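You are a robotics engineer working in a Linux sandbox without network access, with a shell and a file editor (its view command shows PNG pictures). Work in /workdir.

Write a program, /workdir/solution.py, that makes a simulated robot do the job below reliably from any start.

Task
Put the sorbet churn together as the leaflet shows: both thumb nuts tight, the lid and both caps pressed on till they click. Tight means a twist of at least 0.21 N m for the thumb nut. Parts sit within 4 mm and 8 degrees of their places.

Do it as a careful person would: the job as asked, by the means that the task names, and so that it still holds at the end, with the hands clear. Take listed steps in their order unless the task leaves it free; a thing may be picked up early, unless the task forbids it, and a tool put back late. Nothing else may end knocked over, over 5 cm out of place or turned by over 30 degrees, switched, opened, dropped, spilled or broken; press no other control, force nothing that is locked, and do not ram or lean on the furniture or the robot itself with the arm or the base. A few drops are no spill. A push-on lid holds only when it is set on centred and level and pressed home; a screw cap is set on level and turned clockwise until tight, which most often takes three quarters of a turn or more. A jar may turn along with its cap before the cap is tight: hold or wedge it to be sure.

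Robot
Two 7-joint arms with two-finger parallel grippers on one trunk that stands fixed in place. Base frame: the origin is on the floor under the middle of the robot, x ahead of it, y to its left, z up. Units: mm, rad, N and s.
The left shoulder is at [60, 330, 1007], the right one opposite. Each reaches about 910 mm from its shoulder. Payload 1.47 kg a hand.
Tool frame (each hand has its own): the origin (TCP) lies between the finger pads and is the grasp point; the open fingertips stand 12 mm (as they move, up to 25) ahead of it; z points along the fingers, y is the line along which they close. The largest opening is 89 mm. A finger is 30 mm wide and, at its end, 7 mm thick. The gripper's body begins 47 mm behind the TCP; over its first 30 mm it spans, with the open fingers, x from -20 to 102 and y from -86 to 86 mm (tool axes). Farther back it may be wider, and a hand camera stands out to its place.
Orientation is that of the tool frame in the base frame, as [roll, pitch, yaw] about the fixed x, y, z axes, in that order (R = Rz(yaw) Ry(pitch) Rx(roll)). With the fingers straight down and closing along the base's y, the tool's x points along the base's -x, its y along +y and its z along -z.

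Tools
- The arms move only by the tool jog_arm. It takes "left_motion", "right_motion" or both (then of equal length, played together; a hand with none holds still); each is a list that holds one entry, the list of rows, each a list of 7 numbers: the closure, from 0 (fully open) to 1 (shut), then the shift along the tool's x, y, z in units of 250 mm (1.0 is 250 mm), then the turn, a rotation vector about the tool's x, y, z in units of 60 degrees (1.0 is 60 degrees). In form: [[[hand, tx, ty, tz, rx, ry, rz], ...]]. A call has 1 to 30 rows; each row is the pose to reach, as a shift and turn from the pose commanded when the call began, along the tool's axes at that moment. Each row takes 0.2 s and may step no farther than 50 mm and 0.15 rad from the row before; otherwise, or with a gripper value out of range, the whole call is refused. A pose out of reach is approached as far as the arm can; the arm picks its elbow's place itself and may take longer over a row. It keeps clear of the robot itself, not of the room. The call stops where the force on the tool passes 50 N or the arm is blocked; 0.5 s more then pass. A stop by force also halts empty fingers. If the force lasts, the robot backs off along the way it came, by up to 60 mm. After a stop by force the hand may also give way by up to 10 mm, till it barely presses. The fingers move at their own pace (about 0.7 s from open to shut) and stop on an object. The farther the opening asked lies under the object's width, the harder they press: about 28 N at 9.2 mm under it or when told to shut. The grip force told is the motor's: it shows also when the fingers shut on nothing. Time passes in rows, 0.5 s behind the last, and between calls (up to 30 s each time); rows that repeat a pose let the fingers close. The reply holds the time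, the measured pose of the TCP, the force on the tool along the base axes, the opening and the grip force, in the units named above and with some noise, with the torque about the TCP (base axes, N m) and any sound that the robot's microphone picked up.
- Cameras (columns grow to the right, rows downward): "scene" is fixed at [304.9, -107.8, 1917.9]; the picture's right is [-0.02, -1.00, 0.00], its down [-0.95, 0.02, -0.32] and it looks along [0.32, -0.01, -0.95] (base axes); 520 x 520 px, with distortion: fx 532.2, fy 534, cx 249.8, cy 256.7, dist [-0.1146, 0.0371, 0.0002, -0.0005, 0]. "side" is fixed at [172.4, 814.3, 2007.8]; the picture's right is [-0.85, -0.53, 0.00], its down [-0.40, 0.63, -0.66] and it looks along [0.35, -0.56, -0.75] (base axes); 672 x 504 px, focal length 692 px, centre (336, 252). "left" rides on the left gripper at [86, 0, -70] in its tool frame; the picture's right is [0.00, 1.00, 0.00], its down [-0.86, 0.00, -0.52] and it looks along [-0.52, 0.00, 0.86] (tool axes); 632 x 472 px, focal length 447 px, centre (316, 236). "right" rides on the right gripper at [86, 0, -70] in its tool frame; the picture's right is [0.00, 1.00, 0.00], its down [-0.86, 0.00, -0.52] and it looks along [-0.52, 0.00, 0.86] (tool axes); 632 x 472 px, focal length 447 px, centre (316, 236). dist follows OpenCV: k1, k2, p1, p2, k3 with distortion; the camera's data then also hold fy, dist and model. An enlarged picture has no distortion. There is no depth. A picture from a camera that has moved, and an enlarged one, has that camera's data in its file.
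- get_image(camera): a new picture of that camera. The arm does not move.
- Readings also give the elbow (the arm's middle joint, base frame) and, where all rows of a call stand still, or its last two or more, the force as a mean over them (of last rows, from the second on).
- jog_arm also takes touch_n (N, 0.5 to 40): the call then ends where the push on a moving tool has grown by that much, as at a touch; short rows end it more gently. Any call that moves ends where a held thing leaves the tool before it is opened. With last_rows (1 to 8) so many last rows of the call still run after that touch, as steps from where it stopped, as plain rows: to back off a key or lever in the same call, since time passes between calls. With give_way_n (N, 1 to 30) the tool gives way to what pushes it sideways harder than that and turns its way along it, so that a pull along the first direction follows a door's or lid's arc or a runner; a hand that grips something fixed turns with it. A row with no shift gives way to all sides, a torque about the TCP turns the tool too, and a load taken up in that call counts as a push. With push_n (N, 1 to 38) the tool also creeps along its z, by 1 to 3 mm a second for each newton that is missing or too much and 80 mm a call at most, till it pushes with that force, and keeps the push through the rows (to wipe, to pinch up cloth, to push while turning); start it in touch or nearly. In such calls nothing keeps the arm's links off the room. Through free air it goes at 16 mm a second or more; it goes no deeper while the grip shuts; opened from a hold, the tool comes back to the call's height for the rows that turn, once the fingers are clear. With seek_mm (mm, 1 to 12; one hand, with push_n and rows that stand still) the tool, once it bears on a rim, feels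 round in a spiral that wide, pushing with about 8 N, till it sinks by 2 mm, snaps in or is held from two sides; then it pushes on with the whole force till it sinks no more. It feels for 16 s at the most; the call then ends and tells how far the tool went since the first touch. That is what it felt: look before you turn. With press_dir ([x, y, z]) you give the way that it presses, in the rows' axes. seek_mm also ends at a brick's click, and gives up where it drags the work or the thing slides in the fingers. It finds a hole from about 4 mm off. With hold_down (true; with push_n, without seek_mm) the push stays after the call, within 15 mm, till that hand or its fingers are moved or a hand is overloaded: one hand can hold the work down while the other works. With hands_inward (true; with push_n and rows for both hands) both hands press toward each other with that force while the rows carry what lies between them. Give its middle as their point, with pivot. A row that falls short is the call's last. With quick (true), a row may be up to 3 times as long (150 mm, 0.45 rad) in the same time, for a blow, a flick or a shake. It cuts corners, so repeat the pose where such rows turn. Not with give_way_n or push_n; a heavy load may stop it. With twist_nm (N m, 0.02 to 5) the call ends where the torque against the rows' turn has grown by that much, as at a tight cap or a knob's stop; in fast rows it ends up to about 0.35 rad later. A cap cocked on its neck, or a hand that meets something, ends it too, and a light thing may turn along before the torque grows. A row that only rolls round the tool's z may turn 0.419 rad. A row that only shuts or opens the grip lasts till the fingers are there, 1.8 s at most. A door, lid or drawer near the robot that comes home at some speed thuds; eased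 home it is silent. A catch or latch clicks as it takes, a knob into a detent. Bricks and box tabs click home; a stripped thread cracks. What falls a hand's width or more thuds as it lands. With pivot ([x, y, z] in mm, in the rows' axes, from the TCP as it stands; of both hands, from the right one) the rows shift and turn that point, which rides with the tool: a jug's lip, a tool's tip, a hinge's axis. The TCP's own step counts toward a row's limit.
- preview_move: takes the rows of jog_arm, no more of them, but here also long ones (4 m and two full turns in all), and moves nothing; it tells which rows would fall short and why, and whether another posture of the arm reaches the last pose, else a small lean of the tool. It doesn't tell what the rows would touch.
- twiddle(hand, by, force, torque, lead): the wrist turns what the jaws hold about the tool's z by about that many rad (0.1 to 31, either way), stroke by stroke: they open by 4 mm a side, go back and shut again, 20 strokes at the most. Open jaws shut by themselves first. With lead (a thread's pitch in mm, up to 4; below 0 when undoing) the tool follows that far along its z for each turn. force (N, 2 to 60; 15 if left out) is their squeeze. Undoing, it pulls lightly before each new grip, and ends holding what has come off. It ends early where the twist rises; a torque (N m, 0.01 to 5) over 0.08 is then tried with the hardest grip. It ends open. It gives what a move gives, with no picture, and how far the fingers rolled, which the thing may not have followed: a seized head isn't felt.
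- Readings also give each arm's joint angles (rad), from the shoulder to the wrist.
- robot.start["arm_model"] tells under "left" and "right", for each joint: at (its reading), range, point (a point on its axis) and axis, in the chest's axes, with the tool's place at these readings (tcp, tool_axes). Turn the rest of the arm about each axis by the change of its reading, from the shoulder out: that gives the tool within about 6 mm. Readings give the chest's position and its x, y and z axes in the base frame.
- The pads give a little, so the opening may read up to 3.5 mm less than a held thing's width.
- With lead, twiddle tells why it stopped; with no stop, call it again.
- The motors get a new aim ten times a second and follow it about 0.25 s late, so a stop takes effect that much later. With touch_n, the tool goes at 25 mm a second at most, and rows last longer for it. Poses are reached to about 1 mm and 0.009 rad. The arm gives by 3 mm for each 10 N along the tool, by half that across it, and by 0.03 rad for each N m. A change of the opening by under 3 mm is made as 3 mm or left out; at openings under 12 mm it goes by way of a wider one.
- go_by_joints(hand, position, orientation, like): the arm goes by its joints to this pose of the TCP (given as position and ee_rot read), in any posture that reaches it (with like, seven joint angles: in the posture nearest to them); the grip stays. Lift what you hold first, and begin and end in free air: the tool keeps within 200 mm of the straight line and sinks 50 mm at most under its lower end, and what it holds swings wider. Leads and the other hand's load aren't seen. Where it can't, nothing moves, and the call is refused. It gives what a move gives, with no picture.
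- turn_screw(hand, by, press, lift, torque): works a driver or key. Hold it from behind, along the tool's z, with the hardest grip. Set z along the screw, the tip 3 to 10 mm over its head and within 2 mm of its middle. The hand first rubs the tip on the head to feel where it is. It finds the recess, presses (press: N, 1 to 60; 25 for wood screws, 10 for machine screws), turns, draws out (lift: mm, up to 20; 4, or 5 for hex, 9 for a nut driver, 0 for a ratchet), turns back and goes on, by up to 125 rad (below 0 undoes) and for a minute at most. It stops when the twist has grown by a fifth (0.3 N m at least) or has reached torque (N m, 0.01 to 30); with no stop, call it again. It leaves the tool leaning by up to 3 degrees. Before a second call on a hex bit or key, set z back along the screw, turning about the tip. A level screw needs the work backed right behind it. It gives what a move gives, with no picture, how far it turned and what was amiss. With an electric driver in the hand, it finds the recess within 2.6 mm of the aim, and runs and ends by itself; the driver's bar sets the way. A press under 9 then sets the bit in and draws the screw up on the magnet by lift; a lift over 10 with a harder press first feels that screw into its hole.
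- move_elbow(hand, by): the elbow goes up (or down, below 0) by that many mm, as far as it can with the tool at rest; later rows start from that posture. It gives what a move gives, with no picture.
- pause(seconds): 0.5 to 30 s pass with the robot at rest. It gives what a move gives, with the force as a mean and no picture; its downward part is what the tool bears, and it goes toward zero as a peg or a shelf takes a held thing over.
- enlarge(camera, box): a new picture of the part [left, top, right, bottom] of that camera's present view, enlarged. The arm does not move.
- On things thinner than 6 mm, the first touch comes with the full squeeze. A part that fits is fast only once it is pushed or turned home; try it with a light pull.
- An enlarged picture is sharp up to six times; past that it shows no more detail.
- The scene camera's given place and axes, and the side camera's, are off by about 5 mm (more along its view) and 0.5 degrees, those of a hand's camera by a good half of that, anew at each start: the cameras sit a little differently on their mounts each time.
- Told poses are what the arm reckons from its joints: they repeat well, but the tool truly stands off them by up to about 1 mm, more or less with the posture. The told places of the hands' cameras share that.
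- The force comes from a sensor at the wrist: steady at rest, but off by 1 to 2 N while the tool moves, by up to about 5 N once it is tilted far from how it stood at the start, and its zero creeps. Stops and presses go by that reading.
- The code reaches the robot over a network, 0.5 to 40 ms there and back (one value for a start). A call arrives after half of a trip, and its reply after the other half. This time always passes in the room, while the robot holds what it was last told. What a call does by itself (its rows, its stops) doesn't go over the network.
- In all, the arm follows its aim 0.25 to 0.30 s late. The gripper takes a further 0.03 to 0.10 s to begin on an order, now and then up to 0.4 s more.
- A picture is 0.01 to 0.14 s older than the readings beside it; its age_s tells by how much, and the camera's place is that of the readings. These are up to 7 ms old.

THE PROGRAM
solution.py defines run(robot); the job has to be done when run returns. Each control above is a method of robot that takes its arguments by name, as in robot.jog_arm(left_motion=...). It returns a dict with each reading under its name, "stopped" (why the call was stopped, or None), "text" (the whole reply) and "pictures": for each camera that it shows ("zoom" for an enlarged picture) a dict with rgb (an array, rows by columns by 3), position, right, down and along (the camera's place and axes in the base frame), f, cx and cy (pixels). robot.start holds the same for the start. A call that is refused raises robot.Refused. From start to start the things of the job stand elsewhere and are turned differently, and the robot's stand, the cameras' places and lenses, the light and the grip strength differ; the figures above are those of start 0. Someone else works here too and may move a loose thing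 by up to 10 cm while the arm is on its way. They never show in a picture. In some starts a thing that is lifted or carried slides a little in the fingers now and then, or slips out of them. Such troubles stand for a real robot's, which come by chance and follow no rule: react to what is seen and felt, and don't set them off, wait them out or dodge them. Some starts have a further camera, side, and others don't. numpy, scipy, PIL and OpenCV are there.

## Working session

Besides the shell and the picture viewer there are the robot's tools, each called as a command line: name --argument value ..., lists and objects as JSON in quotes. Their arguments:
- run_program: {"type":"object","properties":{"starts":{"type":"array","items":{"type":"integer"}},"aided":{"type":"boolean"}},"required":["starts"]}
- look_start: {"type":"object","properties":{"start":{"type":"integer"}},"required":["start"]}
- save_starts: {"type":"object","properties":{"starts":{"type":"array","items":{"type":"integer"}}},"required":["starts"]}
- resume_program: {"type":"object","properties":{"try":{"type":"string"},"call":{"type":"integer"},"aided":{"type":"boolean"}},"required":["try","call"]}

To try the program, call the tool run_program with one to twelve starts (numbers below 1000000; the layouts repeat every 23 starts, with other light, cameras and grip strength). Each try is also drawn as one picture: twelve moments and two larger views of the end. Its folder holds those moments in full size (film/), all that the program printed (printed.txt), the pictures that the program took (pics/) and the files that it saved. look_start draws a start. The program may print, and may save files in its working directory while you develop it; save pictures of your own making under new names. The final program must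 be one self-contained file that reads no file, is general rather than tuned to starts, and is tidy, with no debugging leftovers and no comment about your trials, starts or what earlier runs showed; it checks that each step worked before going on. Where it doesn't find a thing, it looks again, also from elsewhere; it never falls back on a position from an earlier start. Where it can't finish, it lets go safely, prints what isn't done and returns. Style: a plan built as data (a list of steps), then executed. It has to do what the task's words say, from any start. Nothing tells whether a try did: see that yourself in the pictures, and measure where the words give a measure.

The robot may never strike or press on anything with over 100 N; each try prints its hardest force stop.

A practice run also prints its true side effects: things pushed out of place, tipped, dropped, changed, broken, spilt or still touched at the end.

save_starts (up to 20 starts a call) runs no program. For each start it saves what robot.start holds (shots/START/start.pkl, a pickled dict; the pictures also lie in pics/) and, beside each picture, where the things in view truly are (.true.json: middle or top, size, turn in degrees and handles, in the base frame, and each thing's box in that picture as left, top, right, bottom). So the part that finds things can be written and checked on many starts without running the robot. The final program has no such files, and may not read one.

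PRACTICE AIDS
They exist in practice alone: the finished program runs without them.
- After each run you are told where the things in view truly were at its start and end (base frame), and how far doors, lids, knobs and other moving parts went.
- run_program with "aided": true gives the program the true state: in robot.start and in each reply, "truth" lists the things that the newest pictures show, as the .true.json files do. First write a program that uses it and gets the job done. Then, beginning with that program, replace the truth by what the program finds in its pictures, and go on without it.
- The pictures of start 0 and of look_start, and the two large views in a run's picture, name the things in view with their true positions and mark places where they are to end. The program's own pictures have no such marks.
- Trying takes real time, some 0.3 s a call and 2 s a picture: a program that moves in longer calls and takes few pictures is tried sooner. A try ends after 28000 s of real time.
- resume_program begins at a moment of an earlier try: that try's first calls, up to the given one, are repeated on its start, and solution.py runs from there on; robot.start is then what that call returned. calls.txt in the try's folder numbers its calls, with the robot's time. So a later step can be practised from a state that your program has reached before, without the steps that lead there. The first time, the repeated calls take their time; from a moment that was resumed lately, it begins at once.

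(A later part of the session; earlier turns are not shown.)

View /tmp/a.png

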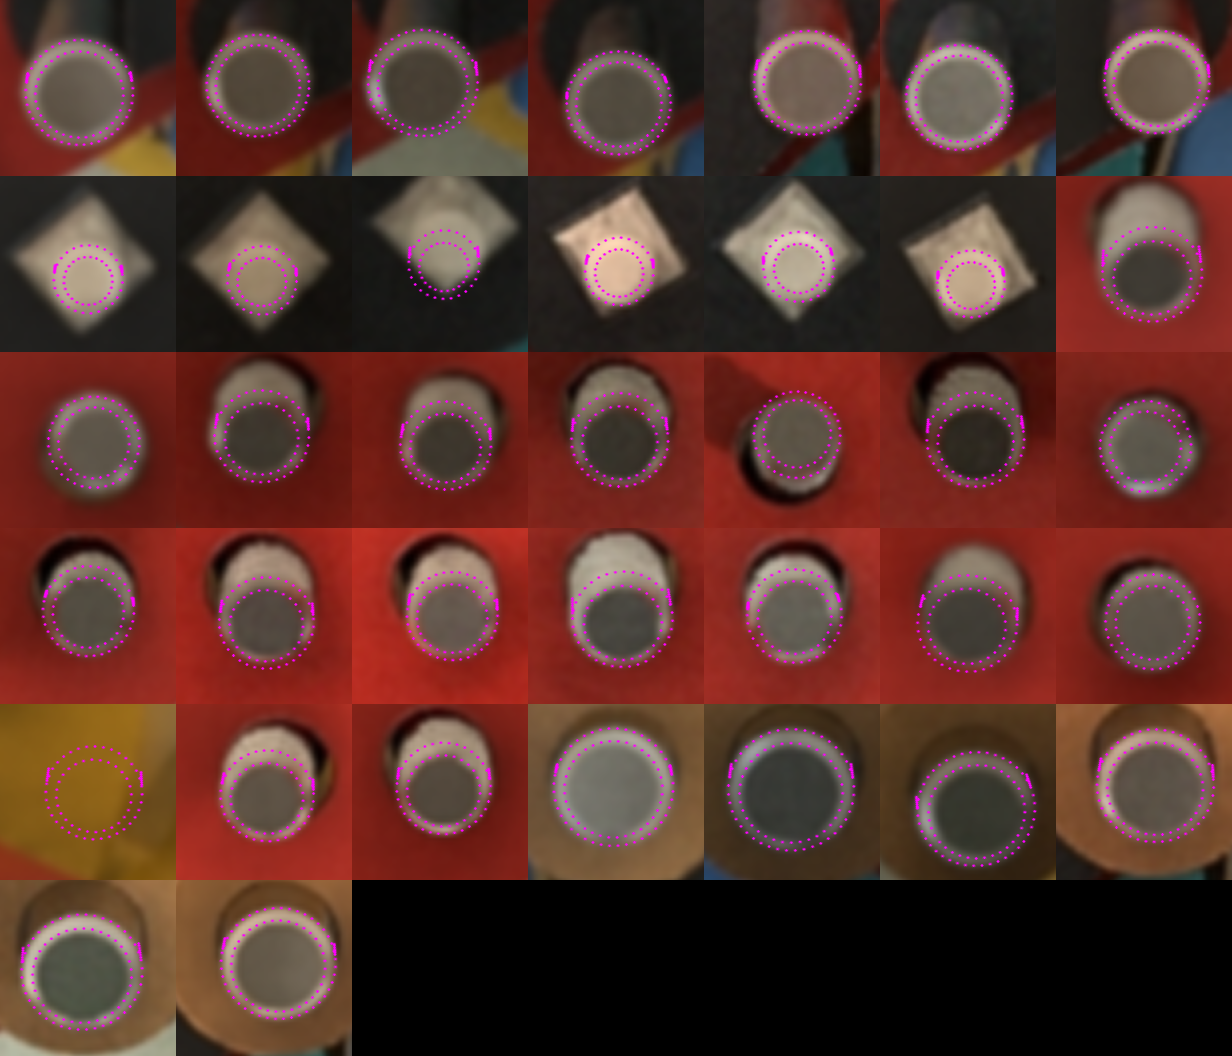

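```bash
cd /workdir/dev; wc -l p*.py hooks.py; cat p1_geometry.py p2_parts.py
```

```text
  262 p1_geometry.py
  227 p2_parts.py
  268 p3_view.py
  235 p4_hand.py
  192 p5_bench.py
  168 p6_plan.py
  586 p7_job.py
   96 hooks.py
 2034 total
"""Puts the sorbet churn together as its leaflet shows.

The parts are found by fitting their outlines to the pictures. Each one is
looked at again before it is gripped, in the grip, and once it is in place.
Units: mm, N and degrees; a pose is a 4 x 4 matrix in the base frame.
"""
import copy
import itertools
import math
from dataclasses import dataclass, field, replace
from functools import cached_property, lru_cache

import cv2
import numpy as np
from scipy.spatial.transform import Rotation

UP = np.array([0.0, 0.0, 1.0])


# ---------------------------------------------------------------- geometry

def vec(*values):
    return np.array(values, float)


def unit(v):
    return v / np.maximum(np.linalg.norm(v, axis=-1, keepdims=True), 1e-9)


def wrap(angle, period=360.0):
    return (angle + period / 2) % period - period / 2


def toward(angle):
    return vec(math.cos(math.radians(angle)), math.sin(math.radians(angle)), 0)


def bearing(v):
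    return math.degrees(math.atan2(v[1], v[0]))


def spin(rotvec):
    return cv2.Rodrigues(np.radians(np.asarray(rotvec, float)))[0]


def turn_of(rotation):
    return Rotation.from_matrix(rotation).as_rotvec(degrees=True)


def frame(position=(0, 0, 0), rotation=None):
    pose = np.eye(4)
    pose[:3, 3] = position
    if rotation is not None:
        pose[:3, :3] = rotation
    return pose


def upright(x, y, z, yaw=0.0):
    return frame((x, y, z), spin((0, 0, yaw)))


def shifted(pose, shift):
    return frame(pose[:3, 3] + shift, pose[:3, :3])


def nudged(pose, six):
    """The pose shifted and turned about its own origin, along the base's axes."""
    return frame(pose[:3, 3] + six[:3], spin(six[3:]) @ pose[:3, :3])


def gap_to(goal, pose):
    """The shift and turn that nudge the pose to the goal."""
    return np.concatenate([goal[:3, 3] - pose[:3, 3], turn_of(goal[:3, :3] @ pose[:3, :3].T)])


def inverse(pose):
    return frame(-pose[:3, :3].T @ pose[:3, 3], pose[:3, :3].T)


def apply(pose, points):
    return np.asarray(points, float) @ pose[:3, :3].T + pose[:3, 3]


def yaw_of(pose):
    return bearing(pose[:3, 0])


def lean_of(pose):
    return math.degrees(math.acos(np.clip(pose[2, 2], -1, 1)))


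def apart(a, b):
    """The level distance between two poses."""
    return math.hypot(a[0, 3] - b[0, 3], a[1, 3] - b[1, 3])


@dataclass
class Solid:
    """A box, or a cylinder along its z, by its half sizes round a pose."""
    pose: np.ndarray
    half: np.ndarray
    round: bool = False
    bore: float = 0.0

    def placed(self, pose):
        return Solid(pose @ self.pose, self.half, self.round, self.bore)

    def distance(self, points):
        local = np.abs((points - self.pose[:3, 3]) @ self.pose[:3, :3])
        if self.round:
            radius = np.hypot(local[..., 0], local[..., 1])
            wall = np.maximum(radius - self.half[0], self.bore - radius if self.bore else -np.inf)
            out = np.stack([wall, local[..., 2] - self.half[2]], -1)
        else:
            out = local - self.half
        return np.linalg.norm(np.maximum(out, 0), axis=-1) + np.minimum(out.max(-1), 0)

    def skin(self, spacing):
        """Points all over its outside."""
        axes = [np.linspace(-half, half, math.ceil(2 * half / spacing) + 1) for half in self.half]
        points = np.stack(np.meshgrid(*axes), -1).reshape(-1, 3)
        points = points[(np.abs(points) > self.half - 1e-6).any(1)]
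        if self.round:
            points[:, :2] = unit(points[:, :2]) * np.abs(points[:, :2]).max(1, keepdims=True)
        return apply(self.pose, points)

    def hides(self, points, eye, grow=-0.25):
        """Which of the points lie behind this solid, seen from the eye."""
        start = (eye - self.pose[:3, 3]) @ self.pose[:3, :3]
        ray = (points - eye) @ self.pose[:3, :3]
        ray[np.abs(ray) < 1e-9] = 1e-9
        half = self.half + grow
        low, high = (-half - start) / ray, (half - start) / ray
        enter, leave = np.minimum(low, high), np.maximum(low, high)
        if self.round:
            a = (ray[:, :2] ** 2).sum(1)
            b = ray[:, :2] @ start[:2]
            root = np.sqrt(np.maximum(b * b - a * (start[:2] @ start[:2] - half[0] ** 2), 0))
            enter[:, :2], leave[:, :2] = ((-b - root) / a)[:, None], ((-b + root) / a)[:, None]
        enter, leave = np.maximum(enter.max(1), 0), np.minimum(leave.min(1), 1)
        hidden = enter < leave
        if self.bore:
            ends = [np.linalg.norm(start[:2] + t[:, None] * ray[:, :2], axis=1) for t in (enter, leave)]
            hidden &= np.maximum(*ends) > self.bore - grow
        return hidden


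def block(x, y, z, yaw=0.0):
    """A box by its spans, turned about the origin."""
    spans = np.sort(np.array([x, y, z], float), axis=1)
    return Solid(upright(0, 0, 0, yaw) @ frame(spans.mean(1)), (spans[:, 1] - spans[:, 0]) / 2)


def drum(radius, low, high, x=0.0):
    return Solid(frame((x, 0, (low + high) / 2)), vec(radius, radius, (high - low) / 2), True)


class Shape:
    """A thing's edges as points with tangents, and the solids that make it up.

    A rounded edge is kept as its centre line and radius, so that its outline
    can be worked out for any view.
    """

    def __init__(self, spacing):
        self.spacing = spacing
        self.edges = np.zeros((0, 11))
        self.solids = []

    def _add(self, points, tangents, radius=0.0, outward=(0, 0, 0), least=-1.0):
        rows = np.zeros((len(points), 11))
        rows[:, :3], rows[:, 3:6], rows[:, 6:9], rows[:, 10] = points, tangents, outward, least
        for signed in {radius, -radius}:
            rows[:, 9] = signed
            self.edges = np.vstack([self.edges, rows])

    def line(self, a, b, radius=0.0, outward=None, count=None):
        a, b = vec(*a), vec(*b)
        count = count or max(3, round(np.linalg.norm(b - a) / self.spacing))
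        points = a + np.outer((np.arange(count) + 0.5) / count, b - a)
        if outward is None:
            self._add(points, unit(b - a), radius)
        else:
            self._add(points, unit(b - a), radius, unit(vec(*outward)), 0.69)

    def circle(self, radius, z, x=0.0, arc=(0, 360), fillet=0.0):
        sweep = math.radians(arc[1] - arc[0])
        count = max(round(sweep * 3.9), round(radius * sweep / self.spacing))
        angle = math.radians(arc[0]) + sweep * (np.arange(count) + 0.5) / count
        radial = np.column_stack([np.cos(angle), np.sin(angle), 0 * angle])
        centres = vec(x, 0, z - fillet) + (radius - fillet) * radial
        self._add(centres, np.cross(UP, radial), fillet, unit(radial + UP), 0.69 if fillet else -1.0)

    def rectangle(self, x, y, z, yaw=0.0, inset=0.8):
        corners = apply(upright(0, 0, z, yaw), [(x[0], y[0], 0), (x[1], y[0], 0),
                                                (x[1], y[1], 0), (x[0], y[1], 0)])
        for a, b in zip(corners, np.roll(corners, 1, axis=0)):
            self.line(a + inset * unit(b - a), b - inset * unit(b - a))

    def cylinder(self, radius, low, high, x=0.0, top=True, foot=False):
        self.solids.append(drum(radius, low, high, x))
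        self.line((x, 0, low + 1), (x, 0, high - 1.5), radius)
        if top:
            self.circle(radius, high, x)
        if foot:
            self.circle(radius, low, x)

    def outline(self, pose, eye):
        """Edge points and tangents in the base frame, and which of them can show."""
        rotation = pose[:3, :3].T
        centres, tangents = apply(pose, self.edges[:, :3]), self.edges[:, 3:6] @ rotation
        radius = self.edges[:, 9:10]
        across = np.cross(tangents, centres - eye)
        side = unit(across)
        lean = np.clip(radius / (np.linalg.norm(across, axis=1, keepdims=True) + 1e-6), -1, 1)
        side = side * np.sqrt(1 - lean ** 2) + lean * np.cross(tangents, side)
        facing = (side * np.sign(radius) * (self.edges[:, 6:9] @ rotation)).sum(1)
        return centres + radius * side, tangents, facing >= self.edges[:, 10]

    @cached_property
    def skin(self):
        return np.vstack([solid.skin(2.5 * self.spacing) for solid in self.solids])

    @cached_property
    def bounds(self):
        return self.skin.min(0), self.skin.max(0)

    def distance(self, pose, points, enough):
        """How far the nearest of the points is from the shape at that pose, up to `enough`."""
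        local = apply(inverse(pose), points)
        local = local[((local > self.bounds[0] - enough) & (local < self.bounds[1] + enough)).all(1)]
        return min([enough] + [solid.distance(local).min() for solid in self.solids if len(local)])

    def placed(self, pose):
        return [solid.placed(pose) for solid in self.solids]

    def moved(self, pose):
        shape = Shape(self.spacing)
        shape.solids, shape.edges = self.placed(pose), self.edges.copy()
        for i in (0, 3, 6):
            shape.edges[:, i:i + 3] = self.edges[:, i:i + 3] @ pose[:3, :3].T
        shape.edges[:, :3] += pose[:3, 3]
        return shape

    def joined(self, others):
        shape = Shape(self.spacing)
        shape.solids = [solid for each in (self, *others) for solid in each.solids]
        shape.edges = np.vstack([each.edges for each in (self, *others)])
        return shape


def cheapest(options, further_cost):
    """The best of the (cost, option) pairs once the slow `further_cost` is added, with its whole cost."""
    best, least = None, math.inf
    for cost, option in sorted(options, key=lambda pair: pair[0]):
        if cost >= least:
            break
        cost += further_cost(option)
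        if cost < least:
            best, least = option, cost
    return best, least


# ------------------------------------------------------------------- parts
# Every part's origin is the middle of its foot; the crank's is under its hub.

POST = 88.0          # from the tub's axis to a post's
SLOT = 55.3          # from the tub's axis to the middle of a slot
CRANK_THROW = 52.0
TRAY_FLOOR = 4.0
TABLE = 740.0
LEAFLET_LEAN = frame((0, 0, 2), spin((0, -60, 0)))


def tub_shape():
    shape = Shape(3.0)
    shape.cylinder(75, 0, 84)
    shape.solids[0].bore = 41.1
    shape.circle(41.1, 84)
    for yaw in (45, 135, 225, 315):
        shape.rectangle((SLOT - 7.9, SLOT + 7.9), (-23, 23), 84, yaw)
    for x in (POST, -POST):
        shape.cylinder(10.9, 5, 131.5, x)
        shape.cylinder(4, 131.5, 156, x, top=False)
        shape.circle(3.1, 156, x)
    return shape


def canister_shape():
    shape = Shape(2.5)
    shape.cylinder(40, 0, 100, foot=True)
    shape.circle(37, 100)
    return shape


def pack_shape():
    shape = Shape(2.5)
    fillet = 3.6
    a, b, top = 22 - fillet, 7 - fillet, 92 - fillet
    shape.solids.append(block((-21, 21), (-6, 6), (1, 91)))
    for i in (1, -1):
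        for z, up in ((top, 1), (fillet, -1)):
            shape.line((-a, i * b, z), (a, i * b, z), fillet, (0, i, up))
            shape.line((i * a, -b, z), (i * a, b, z), fillet, (i, 0, up), count=6)
        for j in (1, -1):
            shape.line((i * a, j * b, fillet), (i * a, j * b, top), fillet, (i, j, 0))
    return shape


def paddle_shape():
    shape = Shape(2.0)
    shape.circle(35.5, 3)
    shape.circle(29.2, 3)
    shape.solids += [Solid(frame((0, 0, 1.5)), vec(35.5, 35.5, 1.5), True, 29.2),
                     block((-35, 35), (-2, 2), (71, 78)), block((-35, 35), (-2, 2), (36, 43)),
                     block((-4.5, 4.5), (-4.5, 4.5), (128.5, 143))]
    shape.cylinder(6.25, 0, 128.5)
    shape.rectangle((-34.8, 34.8), (-2, 2), 78)
    shape.rectangle((-4.5, 4.5), (-4.5, 4.5), 143)
    for i in (1, -1):
        shape.solids.append(block((i * 28, i * 34.8), (-2, 2), (0, 78)))
        for j in (1, -1):
            shape.line((i * 34.8, j * 2, 3), (i * 34.8, j * 2, 78))
            shape.line((i * 4.5, j * 4.5, 129), (i * 4.5, j * 4.5, 143))
    shape.cylinder(3, 143, 153, top=False)
    shape.circle(2.1, 153)
    return shape


def lid_shape():
    shape = Shape(2.0)
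    shape.cylinder(43, 6.5, 9.5)
    shape.cylinder(14, 9.5, 22)
    shape.circle(7, 22)
    shape.solids.append(drum(36.5, 0, 6.5))
    return shape


def bar_shape():
    shape = Shape(3.0)
    shape.solids += [block((-POST, POST), (-15, 15), (0, 12)), drum(15, 0, 12, POST), drum(15, 0, 12, -POST)]
    for side in (1, -1):
        for z in (0, 12):
            shape.line((-POST, 15 * side, z), (POST, 15 * side, z))
            shape.circle(15, z, POST * side, (-90 * side, 180 - 90 * side))
        shape.circle(4.7, 12, POST * side)
    shape.circle(7, 12)
    return shape


def nut_shape():
    shape = Shape(1.5)
    shape.cylinder(13.6, 3, 15, foot=True)
    shape.circle(4.35, 15)
    shape.solids.append(drum(9, 0, 3))
    return shape


def crank_shape():
    shape = Shape(1.5)
    shape.cylinder(13, 0, 15)
    shape.circle(13, 0, arc=(90, 270))
    shape.rectangle((-4.9, 4.9), (-4.9, 4.9), 15)
    shape.solids += [block((0, 26), (-11.5, 11.5), (0, 9.5)), block((26, CRANK_THROW), (-10, 10), (0, 9.5)),
                     drum(10, 0, 9.5, CRANK_THROW)]
    for z in (0, 9.5):
        shape.circle(10, z, CRANK_THROW, (-90, 90))
        for side in (1, -1):
            shape.line((9, 12.45 * side, z), (CRANK_THROW, 10 * side, z))
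    shape.cylinder(4.9, 9.5, 56, CRANK_THROW, top=False)
    shape.circle(3.9, 56, CRANK_THROW)
    return shape


def grip_shape():
    shape = Shape(1.5)
    shape.cylinder(10.8, 0, 36, foot=True)
    shape.circle(5.35, 36)
    return shape


def cap_shape(radius):
    shape = Shape(1.2)
    shape.solids += [drum(radius, 0, 11.5), drum(radius - 3, 11.5, 14.7)]
    shape.line((0, 0, 1), (0, 0, 11), radius)
    shape.circle(radius, 15, fillet=3.8)
    shape.circle(radius, 0)
    return shape


def peg_shape(radius):
    """The chamfered end of a stud, pin or shaft; its origin is the middle of its top."""
    shape = Shape(0.7)
    shape.cylinder(radius, -8, -0.9)
    shape.circle(radius - 0.9, 0)
    return shape


def tray_shape():
    shape = Shape(7.0)
    shape.rectangle((-149, 149), (-119, 119), 11, inset=14)
    for side in (1, -1):
        shape.solids += [block((side * 143, side * 150), (-120, 120), (0, 11)),
                         block((-150, 150), (side * 113, side * 120), (0, 11))]
    return shape


def rack_shape():
    shape = Shape(3.0)
    shape.solids.append(block((-33, 33), (-28, 28), (0, 22)))
    return shape


def leaflet_shape():
    shape = Shape(12.0)
    shape.rectangle((0, 297), (-210, 210), 0)
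    shape.solids.append(block((0, 297), (-210, 210), (-4, 0)))
    return shape.moved(LEAFLET_LEAN)


@dataclass
class Grip:
    """Where the jaws take a part: round the upright line through `at`, closing along one
    of `lines` (yaws in the part; any if None), the fingertips at one of the heights `tips`."""
    width: float
    top: float
    tips: tuple
    at: tuple = (0, 0)
    lines: tuple = None
    rolls: tuple = (0,)
    cost: float = 0.0
    spare: float = 0.0       # more room that the jaws need on each side


@dataclass(eq=False)
class Kind:
    name: str
    shape: Shape
    colour: str          # a key of View.shows, to be seen at the spots
    spots: list
    period: float        # the turn after which it looks the same; 0 if it is round
    grips: list = ()
    count: int = 1
    step: float = 3.0    # of the grid on which it is sought
    facing: float = 180  # how far it may be turned from the base's x

    @property
    def top(self):
        return self.shape.bounds[1][2]

    @property
    def play(self):
        """How far it may shift and turn once it is fitted."""
        tilt = min(1.5, math.degrees(1.2 / self.top))
        return 1.0, 1.0, 0.3, tilt, tilt, 4.0

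    def alike(self, pose):
        """All poses in which it looks and fits as in this one."""
        return [pose @ upright(0, 0, 0, yaw) for yaw in np.arange(0, 360, self.period or 15)]


def ring_of(radius, z, count=6):
    return [toward(360 * i / count) * radius + z * UP for i in range(count)]


TUB = Kind("tub", tub_shape(), "yellow", ring_of(69, 84, 8), 180, step=5.0,
           grips=[Grip(38, 84, (60,), tuple(56 * toward(yaw)[:2]), (yaw,), spare=4)
                  for yaw in range(0, 360, 15) if abs(wrap(yaw, 180)) > 50])
CANISTER = Kind("canister", canister_shape(), "grey", ring_of(25, 100), 0, [Grip(80, 100, (80,))], step=4.0)
PACK = Kind("freezer pack", pack_shape(), "blue", [(x, 0, 92) for x in (-15, 0, 15)], 180,
            [Grip(44, 92, (76, 80), lines=(0,))], count=4)
PADDLE = Kind("paddle", paddle_shape(), "pale", ring_of(32.3, 3) + [(0, 0, 153)], 180, [Grip(12.5, 128, (106,))])
LID = Kind("lid", lid_shape(), "teal", ring_of(32, 9.5), 0, [Grip(28, 22, (11,))], step=4.0)
BAR = Kind("cross bar", bar_shape(), "red", [(x, 0, 12) for x in (-70, -45, -20, 20, 45, 70)], 180,
           [Grip(30, 12, (1.5,), (x, 0), (90,), (0, 3.5, -3.5, 7, -7), abs(x) / 6) for x in (0, 30, -30, 55, -55)])
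NUT = Kind("thumb nut", nut_shape(), "black", ring_of(9.5, 15), 0, [Grip(27.5, 15, (2.5, 5, 8.5))], count=2)
CRANK = Kind("crank", crank_shape(), "black", ring_of(9.5, 15) + [(x, 0, 9.5) for x in (22, 30, 38)], 360,
             [Grip(26, 15, (1.5, 5, 8.5), lines=(90,)), Grip(75, 9.5, (1.5,), (24.5, 0), (0,), cost=40),
              Grip(10, 55, (22,), (CRANK_THROW, 0), cost=60)])
HUB_CAP = Kind("red hub cap", cap_shape(13), "red", ring_of(7, 15), 0, [Grip(26, 12, (1.5, 4))])
HANDLE = Kind("wooden grip", grip_shape(), "brown", ring_of(8.2, 36), 0, [Grip(22, 36, (16,))])
GRIP_CAP = Kind("green grip cap", cap_shape(10.5), "green", ring_of(5.5, 15), 0, [Grip(21, 12, (1.5, 4))])
TRAY = Kind("tray", tray_shape(), "any", [(0, 0, TRAY_FLOOR)], 180, count=2, step=7.0)
LEAFLET = Kind("leaflet", leaflet_shape(), "pale",
               apply(LEAFLET_LEAN, [(x, y, 0) for x in (15, 90, 170) for y in (-190, -70, 70, 190)]), 360,
               step=10.0, facing=40)
RACK = Kind("rack", rack_shape(), "pale", [], 180)
PARTS = (TUB, LID, BAR, PACK, CANISTER, PADDLE, CRANK, NUT, HUB_CAP, HANDLE, GRIP_CAP)
```

```bash
cd /workdir/dev; cat p3_view.py
```

```text
# ---------------------------------------------------------------- pictures

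HUES = {"yellow": (32, 62, 0.5), "red": (-20, 15, 0.42), "green": (80, 150, 0.36), "teal": (155, 197, 0.33),
        "blue": (190, 235, 0.3), "brown": (14, 44, 0.36)}      # from, to, least saturation


class View:
    """A picture with its camera, and the solids that are known to be in its way."""

    def __init__(self, picture, blockers=()):
        axes = np.column_stack([picture["right"], picture["down"], picture["along"]])
        self.pose = frame(picture["position"], Rotation.from_matrix(axes).as_matrix())
        self.focal = vec(picture["f"], picture.get("fy", picture["f"]))
        self.centre = vec(picture["cx"], picture["cy"]) - 0.5
        self.dist = picture.get("dist")
        self.blockers = list(blockers)
        self.rgb = cv2.GaussianBlur(np.asarray(picture["rgb"], np.float32) / 255, (0, 0), 0.8)
        self.size = vec(self.rgb.shape[1], self.rgb.shape[0])
        root = np.sqrt(self.rgb + 0.02)
        self.tones = np.dstack([root.mean(2), 1.1 * (root[..., 0] - root[..., 1]),
                                0.8 * (root[..., 2] - root[..., :2].mean(2))]) * 100
        grain = np.median(np.linalg.norm(self.tones[:, 2:] - self.tones[:, :-2], axis=2)) / 2
        self.faint = max(0.45, 1.6 * float(grain))
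        self.maps = {}

    @property
    def eye(self):
        return self.pose[:3, 3]

    def project(self, points, pose=None):
        pose = self.pose if pose is None else pose
        local = (points - pose[:3, 3]) @ pose[:3, :3]
        flat = local[..., :2] / np.maximum(local[..., 2:], 1.0)
        if self.dist is not None:
            k1, k2, p1, p2, k3 = self.dist
            x, y = flat[..., 0], flat[..., 1]
            r2 = np.minimum(x * x + y * y, 1.0)
            gain = 1 + r2 * (k1 + r2 * (k2 + r2 * k3))
            flat = np.stack([x * gain + 2 * p1 * x * y + p2 * (r2 + 2 * x * x),
                             y * gain + p1 * (r2 + 2 * y * y) + 2 * p2 * x * y], -1)
        return self.centre + self.focal * flat

    def scale(self, point):
        """Pixels to the millimetre at that point."""
        return self.focal[0] / max((point - self.eye) @ self.pose[:3, 2], 1.0)

    def inside(self, pixels, margin=2):
        return ((pixels > margin) & (pixels < self.size - 1 - margin)).all(-1)

    def sample(self, image, pixels):
        pixels = pixels.astype(np.float32)
        return cv2.remap(image, pixels[..., 0], pixels[..., 1], cv2.INTER_LINEAR,
                         borderMode=cv2.BORDER_REPLICATE)

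    def shows(self, colour, points):
        """Whether the picture has that colour at each of the points."""
        if colour not in self.maps:
            hue, saturation, value = cv2.split(cv2.cvtColor(self.rgb, cv2.COLOR_RGB2HSV))
            usual = np.percentile(value, 65)
            if colour in HUES:
                low, high, least = HUES[colour]
                mask = ((hue - low) % 360 < high - low) & (saturation > least) & (value > 0.08)
            else:
                mask = {"black": (value < 0.62 * usual) & ((saturation < 0.4) | (value < 0.12)),
                        "pale": (value > 0.7 * usual) & (saturation < 0.45),
                        "grey": (saturation < 0.45) | (value < 0.15), "any": value >= 0}[colour]
            self.maps[colour] = mask
        pixels = self.project(points)
        column, row = np.moveaxis(np.clip(pixels + 0.5, 0, self.size - 1).astype(int), -1, 0)
        return self.maps[colour][row, column] & self.inside(pixels)

    def edge_map(self, slack):
        """For eight directions, how clear an edge lies within `slack` pixels of each pixel."""
        if slack not in self.maps:
            dx, dy = (cv2.Sobel(self.tones, cv2.CV_32F, *order, scale=1 / 8) for order in ((1, 0), (0, 1)))
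            cos, sin = (dx * dx - dy * dy).sum(2), 2 * (dx * dy).sum(2)
            power = np.hypot(cos, sin) + 1e-9
            clarity = np.clip((np.sqrt(power) - self.faint) / (3 * self.faint), 0, 1)
            disc = cv2.getStructuringElement(cv2.MORPH_ELLIPSE, (2 * slack + 1, 2 * slack + 1))
            layers = []
            for angle in np.arange(8) * math.pi / 4:
                along = np.clip((cos * math.cos(angle) + sin * math.sin(angle)) / power, 0, 1)
                layer = cv2.dilate((clarity * along ** 2).astype(np.float32), disc)
                layers.append(cv2.blur(layer, (slack | 1, slack | 1)))
            self.maps[slack] = np.stack(layers)
        return self.maps[slack]

    def hidden(self, points, solids, grow):
        """Which of the points lie behind one of the solids."""
        hidden = np.zeros(len(points), bool)
        rays = unit(points - self.eye)
        for solid in solids:
            middle = solid.pose[:3, 3] - self.eye
            near = (rays @ middle) ** 2 > middle @ middle - solid.half @ solid.half - 4
            if near.any():
                hidden[near] |= solid.hides(points[near], self.eye, grow)
        return hidden

    def clear(self, points, others=()):
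        """Which of the points are in the picture with no other thing in front of them."""
        return (self.inside(self.project(points)) & ~self.hidden(points, others, 0.3)
                & ~self.hidden(points, self.blockers, 0.8))

    def facing(self, shape, pose):
        """The shape's edge points and tangents, and which of them it turns to the camera."""
        points, tangents, valid = shape.outline(pose, self.eye)
        end_on = np.linalg.norm(np.cross(tangents, unit(points - self.eye)), axis=1) < 0.12
        return points, tangents, valid & ~end_on & ~self.hidden(points, shape.placed(pose), -0.25)

    def exposure(self, shape, pose, others=()):
        """The share of the shape's outline that is in view."""
        points, _, valid = self.facing(shape, pose)
        return self.clear(points[valid], others).sum() / max(valid.sum(), 1)

    def trace(self, shape, pose, others=()):
        """The edge points that show: their numbers, pixels and normals."""
        points, tangents, valid = self.facing(shape, pose)
        index = np.flatnonzero(valid & self.clear(points, others))
        pixels = self.project(points[index])
        along = self.project(points[index] + 0.5 * tangents[index]) - pixels
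        return index, pixels, unit(along)[:, ::-1] * (1, -1)

    def edges_near(self, pixels, normals, reach):
        """For each pixel, the offset along its normal to the likeliest edge, and its strength."""
        steps = np.arange(-math.ceil(reach) - 2, math.ceil(reach) + 2.1, 0.5)
        line = pixels[:, None] + steps[None, :, None] * normals[:, None]
        aside = 1.5 * normals[:, None, ::-1] * (1, -1)
        profile = sum(self.sample(self.tones, line + k * aside) for k in (-1, 0, 1)) / 3
        slope, steps = np.linalg.norm(profile[:, 4:] - profile[:, :-4], axis=2) / 2, steps[2:-2]
        before, here, after, steps = slope[:, :-2], slope[:, 1:-1], slope[:, 2:], steps[1:-1]
        peak = (here >= before) & (here > after) & (here > self.faint)
        merit = peak * np.sqrt(here) * np.exp(-0.5 * (steps / (0.7 * reach)) ** 2)
        pick = np.arange(len(pixels)), merit.argmax(1)
        bend = np.minimum(before[pick] - 2 * here[pick] + after[pick], -1e-6)
        offset = steps[pick[1]] + 0.25 * np.clip((before[pick] - after[pick]) / bend, -2, 2)
        return offset, here[pick] * peak[pick]


@dataclass
class Sight:
    """A shape that should show in a view. `place` gives its pose for the unknowns,
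    `camera` the camera's where that is unknown too."""
    view: View
    shape: Shape
    place: object
    others: list = field(default_factory=list)
    camera: object = None

    def pixels(self, x, index):
        camera = self.view.pose if self.camera is None else self.camera(x)
        points = self.shape.outline(self.place(x), camera[:3, 3])[0]
        return self.view.project(points[index], camera)


def adjust(sights, spread, reaches):
    """Finds the unknowns, each 0 +- spread, that lay the shapes' edges on the pictures' edges.

    `reaches` are the distances (mm) over which edges are sought, round by round.
    """
    spread = np.asarray(spread, float)
    x = np.zeros(len(spread))
    for reach_mm in reaches:
        matches = []
        for sight in sights:
            view, pose = sight.view, sight.place(x)
            if sight.camera is not None:
                view.pose = sight.camera(x)
            index, pixels, normals = view.trace(sight.shape, pose, sight.others)
            if len(index) < 4:
                continue
            reach = float(np.clip(reach_mm * view.scale(pose[:3, 3]), 1.5, 40))
            offset, strength = view.edges_near(pixels, normals, reach)
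            slopes = np.column_stack([((sight.pixels(x + 0.02 * e, index) - pixels) * normals).sum(1)
                                      for e in np.eye(len(x))]) / 0.02
            trust = np.minimum(strength / (4 * view.faint), 1.0) * min(1.0, 50 / len(index))
            matches.append((slopes, offset, trust, np.full(len(index), reach)))
        if not matches:
            break
        slopes, offset, trust, reach = (np.concatenate(column) for column in zip(*matches))
        step = np.zeros(len(x))
        for share in (1.0, 0.5, 0.3, 0.2, 0.15):
            miss = (offset - slopes @ step) / np.maximum(share * reach, 0.6)
            weighted = slopes.T * trust / (1 + miss ** 2) ** 2
            step = np.linalg.solve(weighted @ slopes + np.diag(spread ** -2.0),
                                   weighted @ offset - x / spread ** 2)
        x = x + step
    return x


def agreement(view, shape, pose, others=()):
    """The share of the shape's visible edge points that lie on an edge of the picture."""
    index, pixels, normals = view.trace(shape, pose, others)
    if len(index) < 12:
        return 0.0
    slack = max(1.0, 0.35 * view.scale(pose[:3, 3]))
    offset, strength = view.edges_near(pixels, normals, 2 * slack)
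    return float(np.mean((np.abs(offset) < slack) * np.minimum(strength / (2 * view.faint), 1)))


def likely_poses(view, kind, centres):
    """Upright poses at the centres, the likeliest first and no two at one place."""
    slack = max(1, round(0.6 * kind.step * view.scale(centres.mean(0) + kind.top * UP / 2)))
    layers, found = view.edge_map(slack), []
    for turn in all_turns(kind):
        kept = centres[view.shows(kind.colour, centres[:, None] + apply(turn, kind.spots)).mean(1) > 0.45]
        cells = np.floor(kept[:, :2] / (0.2 * (view.eye[2] - centres[0, 2]))) @ (1, 1000)
        for cell in np.unique(cells):
            group = kept[cells == cell]
            middle = group.mean(0)
            points, tangents, valid = view.facing(kind.shape, shifted(turn, middle))
            points, tangents = points[valid], tangents[valid]
            along = view.project(points + tangents) - view.project(points)
            layer = np.round(np.arctan2(-along[:, 0], along[:, 1]) * 8 / math.pi).astype(int) % 8
            for count, keep in ((25, 120), (120, 12)):
                some = slice(None, None, len(points) // count + 1)
                pixels = view.project((group - middle)[:, None] + points[some])
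                column, row = np.moveaxis(np.clip(pixels + 0.5, 0, view.size - 1).astype(int), -1, 0)
                score = np.where(view.inside(pixels), layers[layer[some], row, column], 0.3).mean(1)
                best = np.argsort(-score)[:keep]
                group, score = group[best], score[best]
            found += [(merit, shifted(turn, centre)) for merit, centre in zip(score, group)]
    poses = []
    for _, pose in sorted(found, key=lambda entry: -entry[0]):
        if all(apart(pose, other) > 2.5 * kind.step or np.abs(pose - other)[:3, :3].max() > 0.5 for other in poses):
            poses.append(pose)
            yield pose


def refine(view, kind, pose, others, spread, reach):
    """The pose near this one that fits the picture best, and how well it does (0 to 1)."""
    reaches = np.geomspace(reach, 0.8, 5)
    pose = nudged(pose, adjust([Sight(view, kind.shape, lambda x: nudged(pose, x), others)], spread, reaches))
    return pose, likeness(view, kind, pose, others)


def likeness(view, kind, pose, others):
    spots = apply(pose, kind.spots)
    lifted = spots + 0.5 * pose[:3, 2]
    shown = view.clear(lifted, others) & ~view.hidden(lifted, kind.shape.placed(pose), -0.25)
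    coloured = view.shows(kind.colour, spots[shown]).mean() if shown.any() else 1.0
    return agreement(view, kind.shape, pose, others) * min(1.0, 0.2 + coloured)


def find_peg(view, radius, top, others):
    """How far the end of an upright peg stands from the point `top`."""
    shape, finds = peg_shape(radius), []
    for guess in grid((-2, 2), (-2, 2), 0, 1):
        sight = Sight(view, shape, lambda x, guess=guess: frame(top + guess + (*x, 0)), others)
        pose = sight.place(adjust([sight], (1, 1), (0.6, 0.5, 0.4)))
        off = pose[:3, 3] - top
        finds.append((agreement(view, shape, pose, others) - 0.03 * off @ off, off))
    score, off = max(finds, key=lambda find: find[0])
    return off * (score > 0.4)


def grid(x, y, z, step):
    xs, ys = np.meshgrid(np.arange(x[0], x[1] + 0.01, step), np.arange(y[0], y[1] + 0.01, step))
    return np.column_stack([xs.ravel(), ys.ravel(), np.full(xs.size, float(z))])


def all_turns(kind):
    if not kind.period:
        return [frame()]
    arm = np.linalg.norm(kind.shape.edges[:, :2], axis=1).mean()
    count = math.ceil(kind.period / min(math.degrees(1.4 * kind.step / arm), 20))
    return [upright(0, 0, 0, yaw) for yaw in np.arange(count) * kind.period / count if abs(wrap(yaw)) <= kind.facing]
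```

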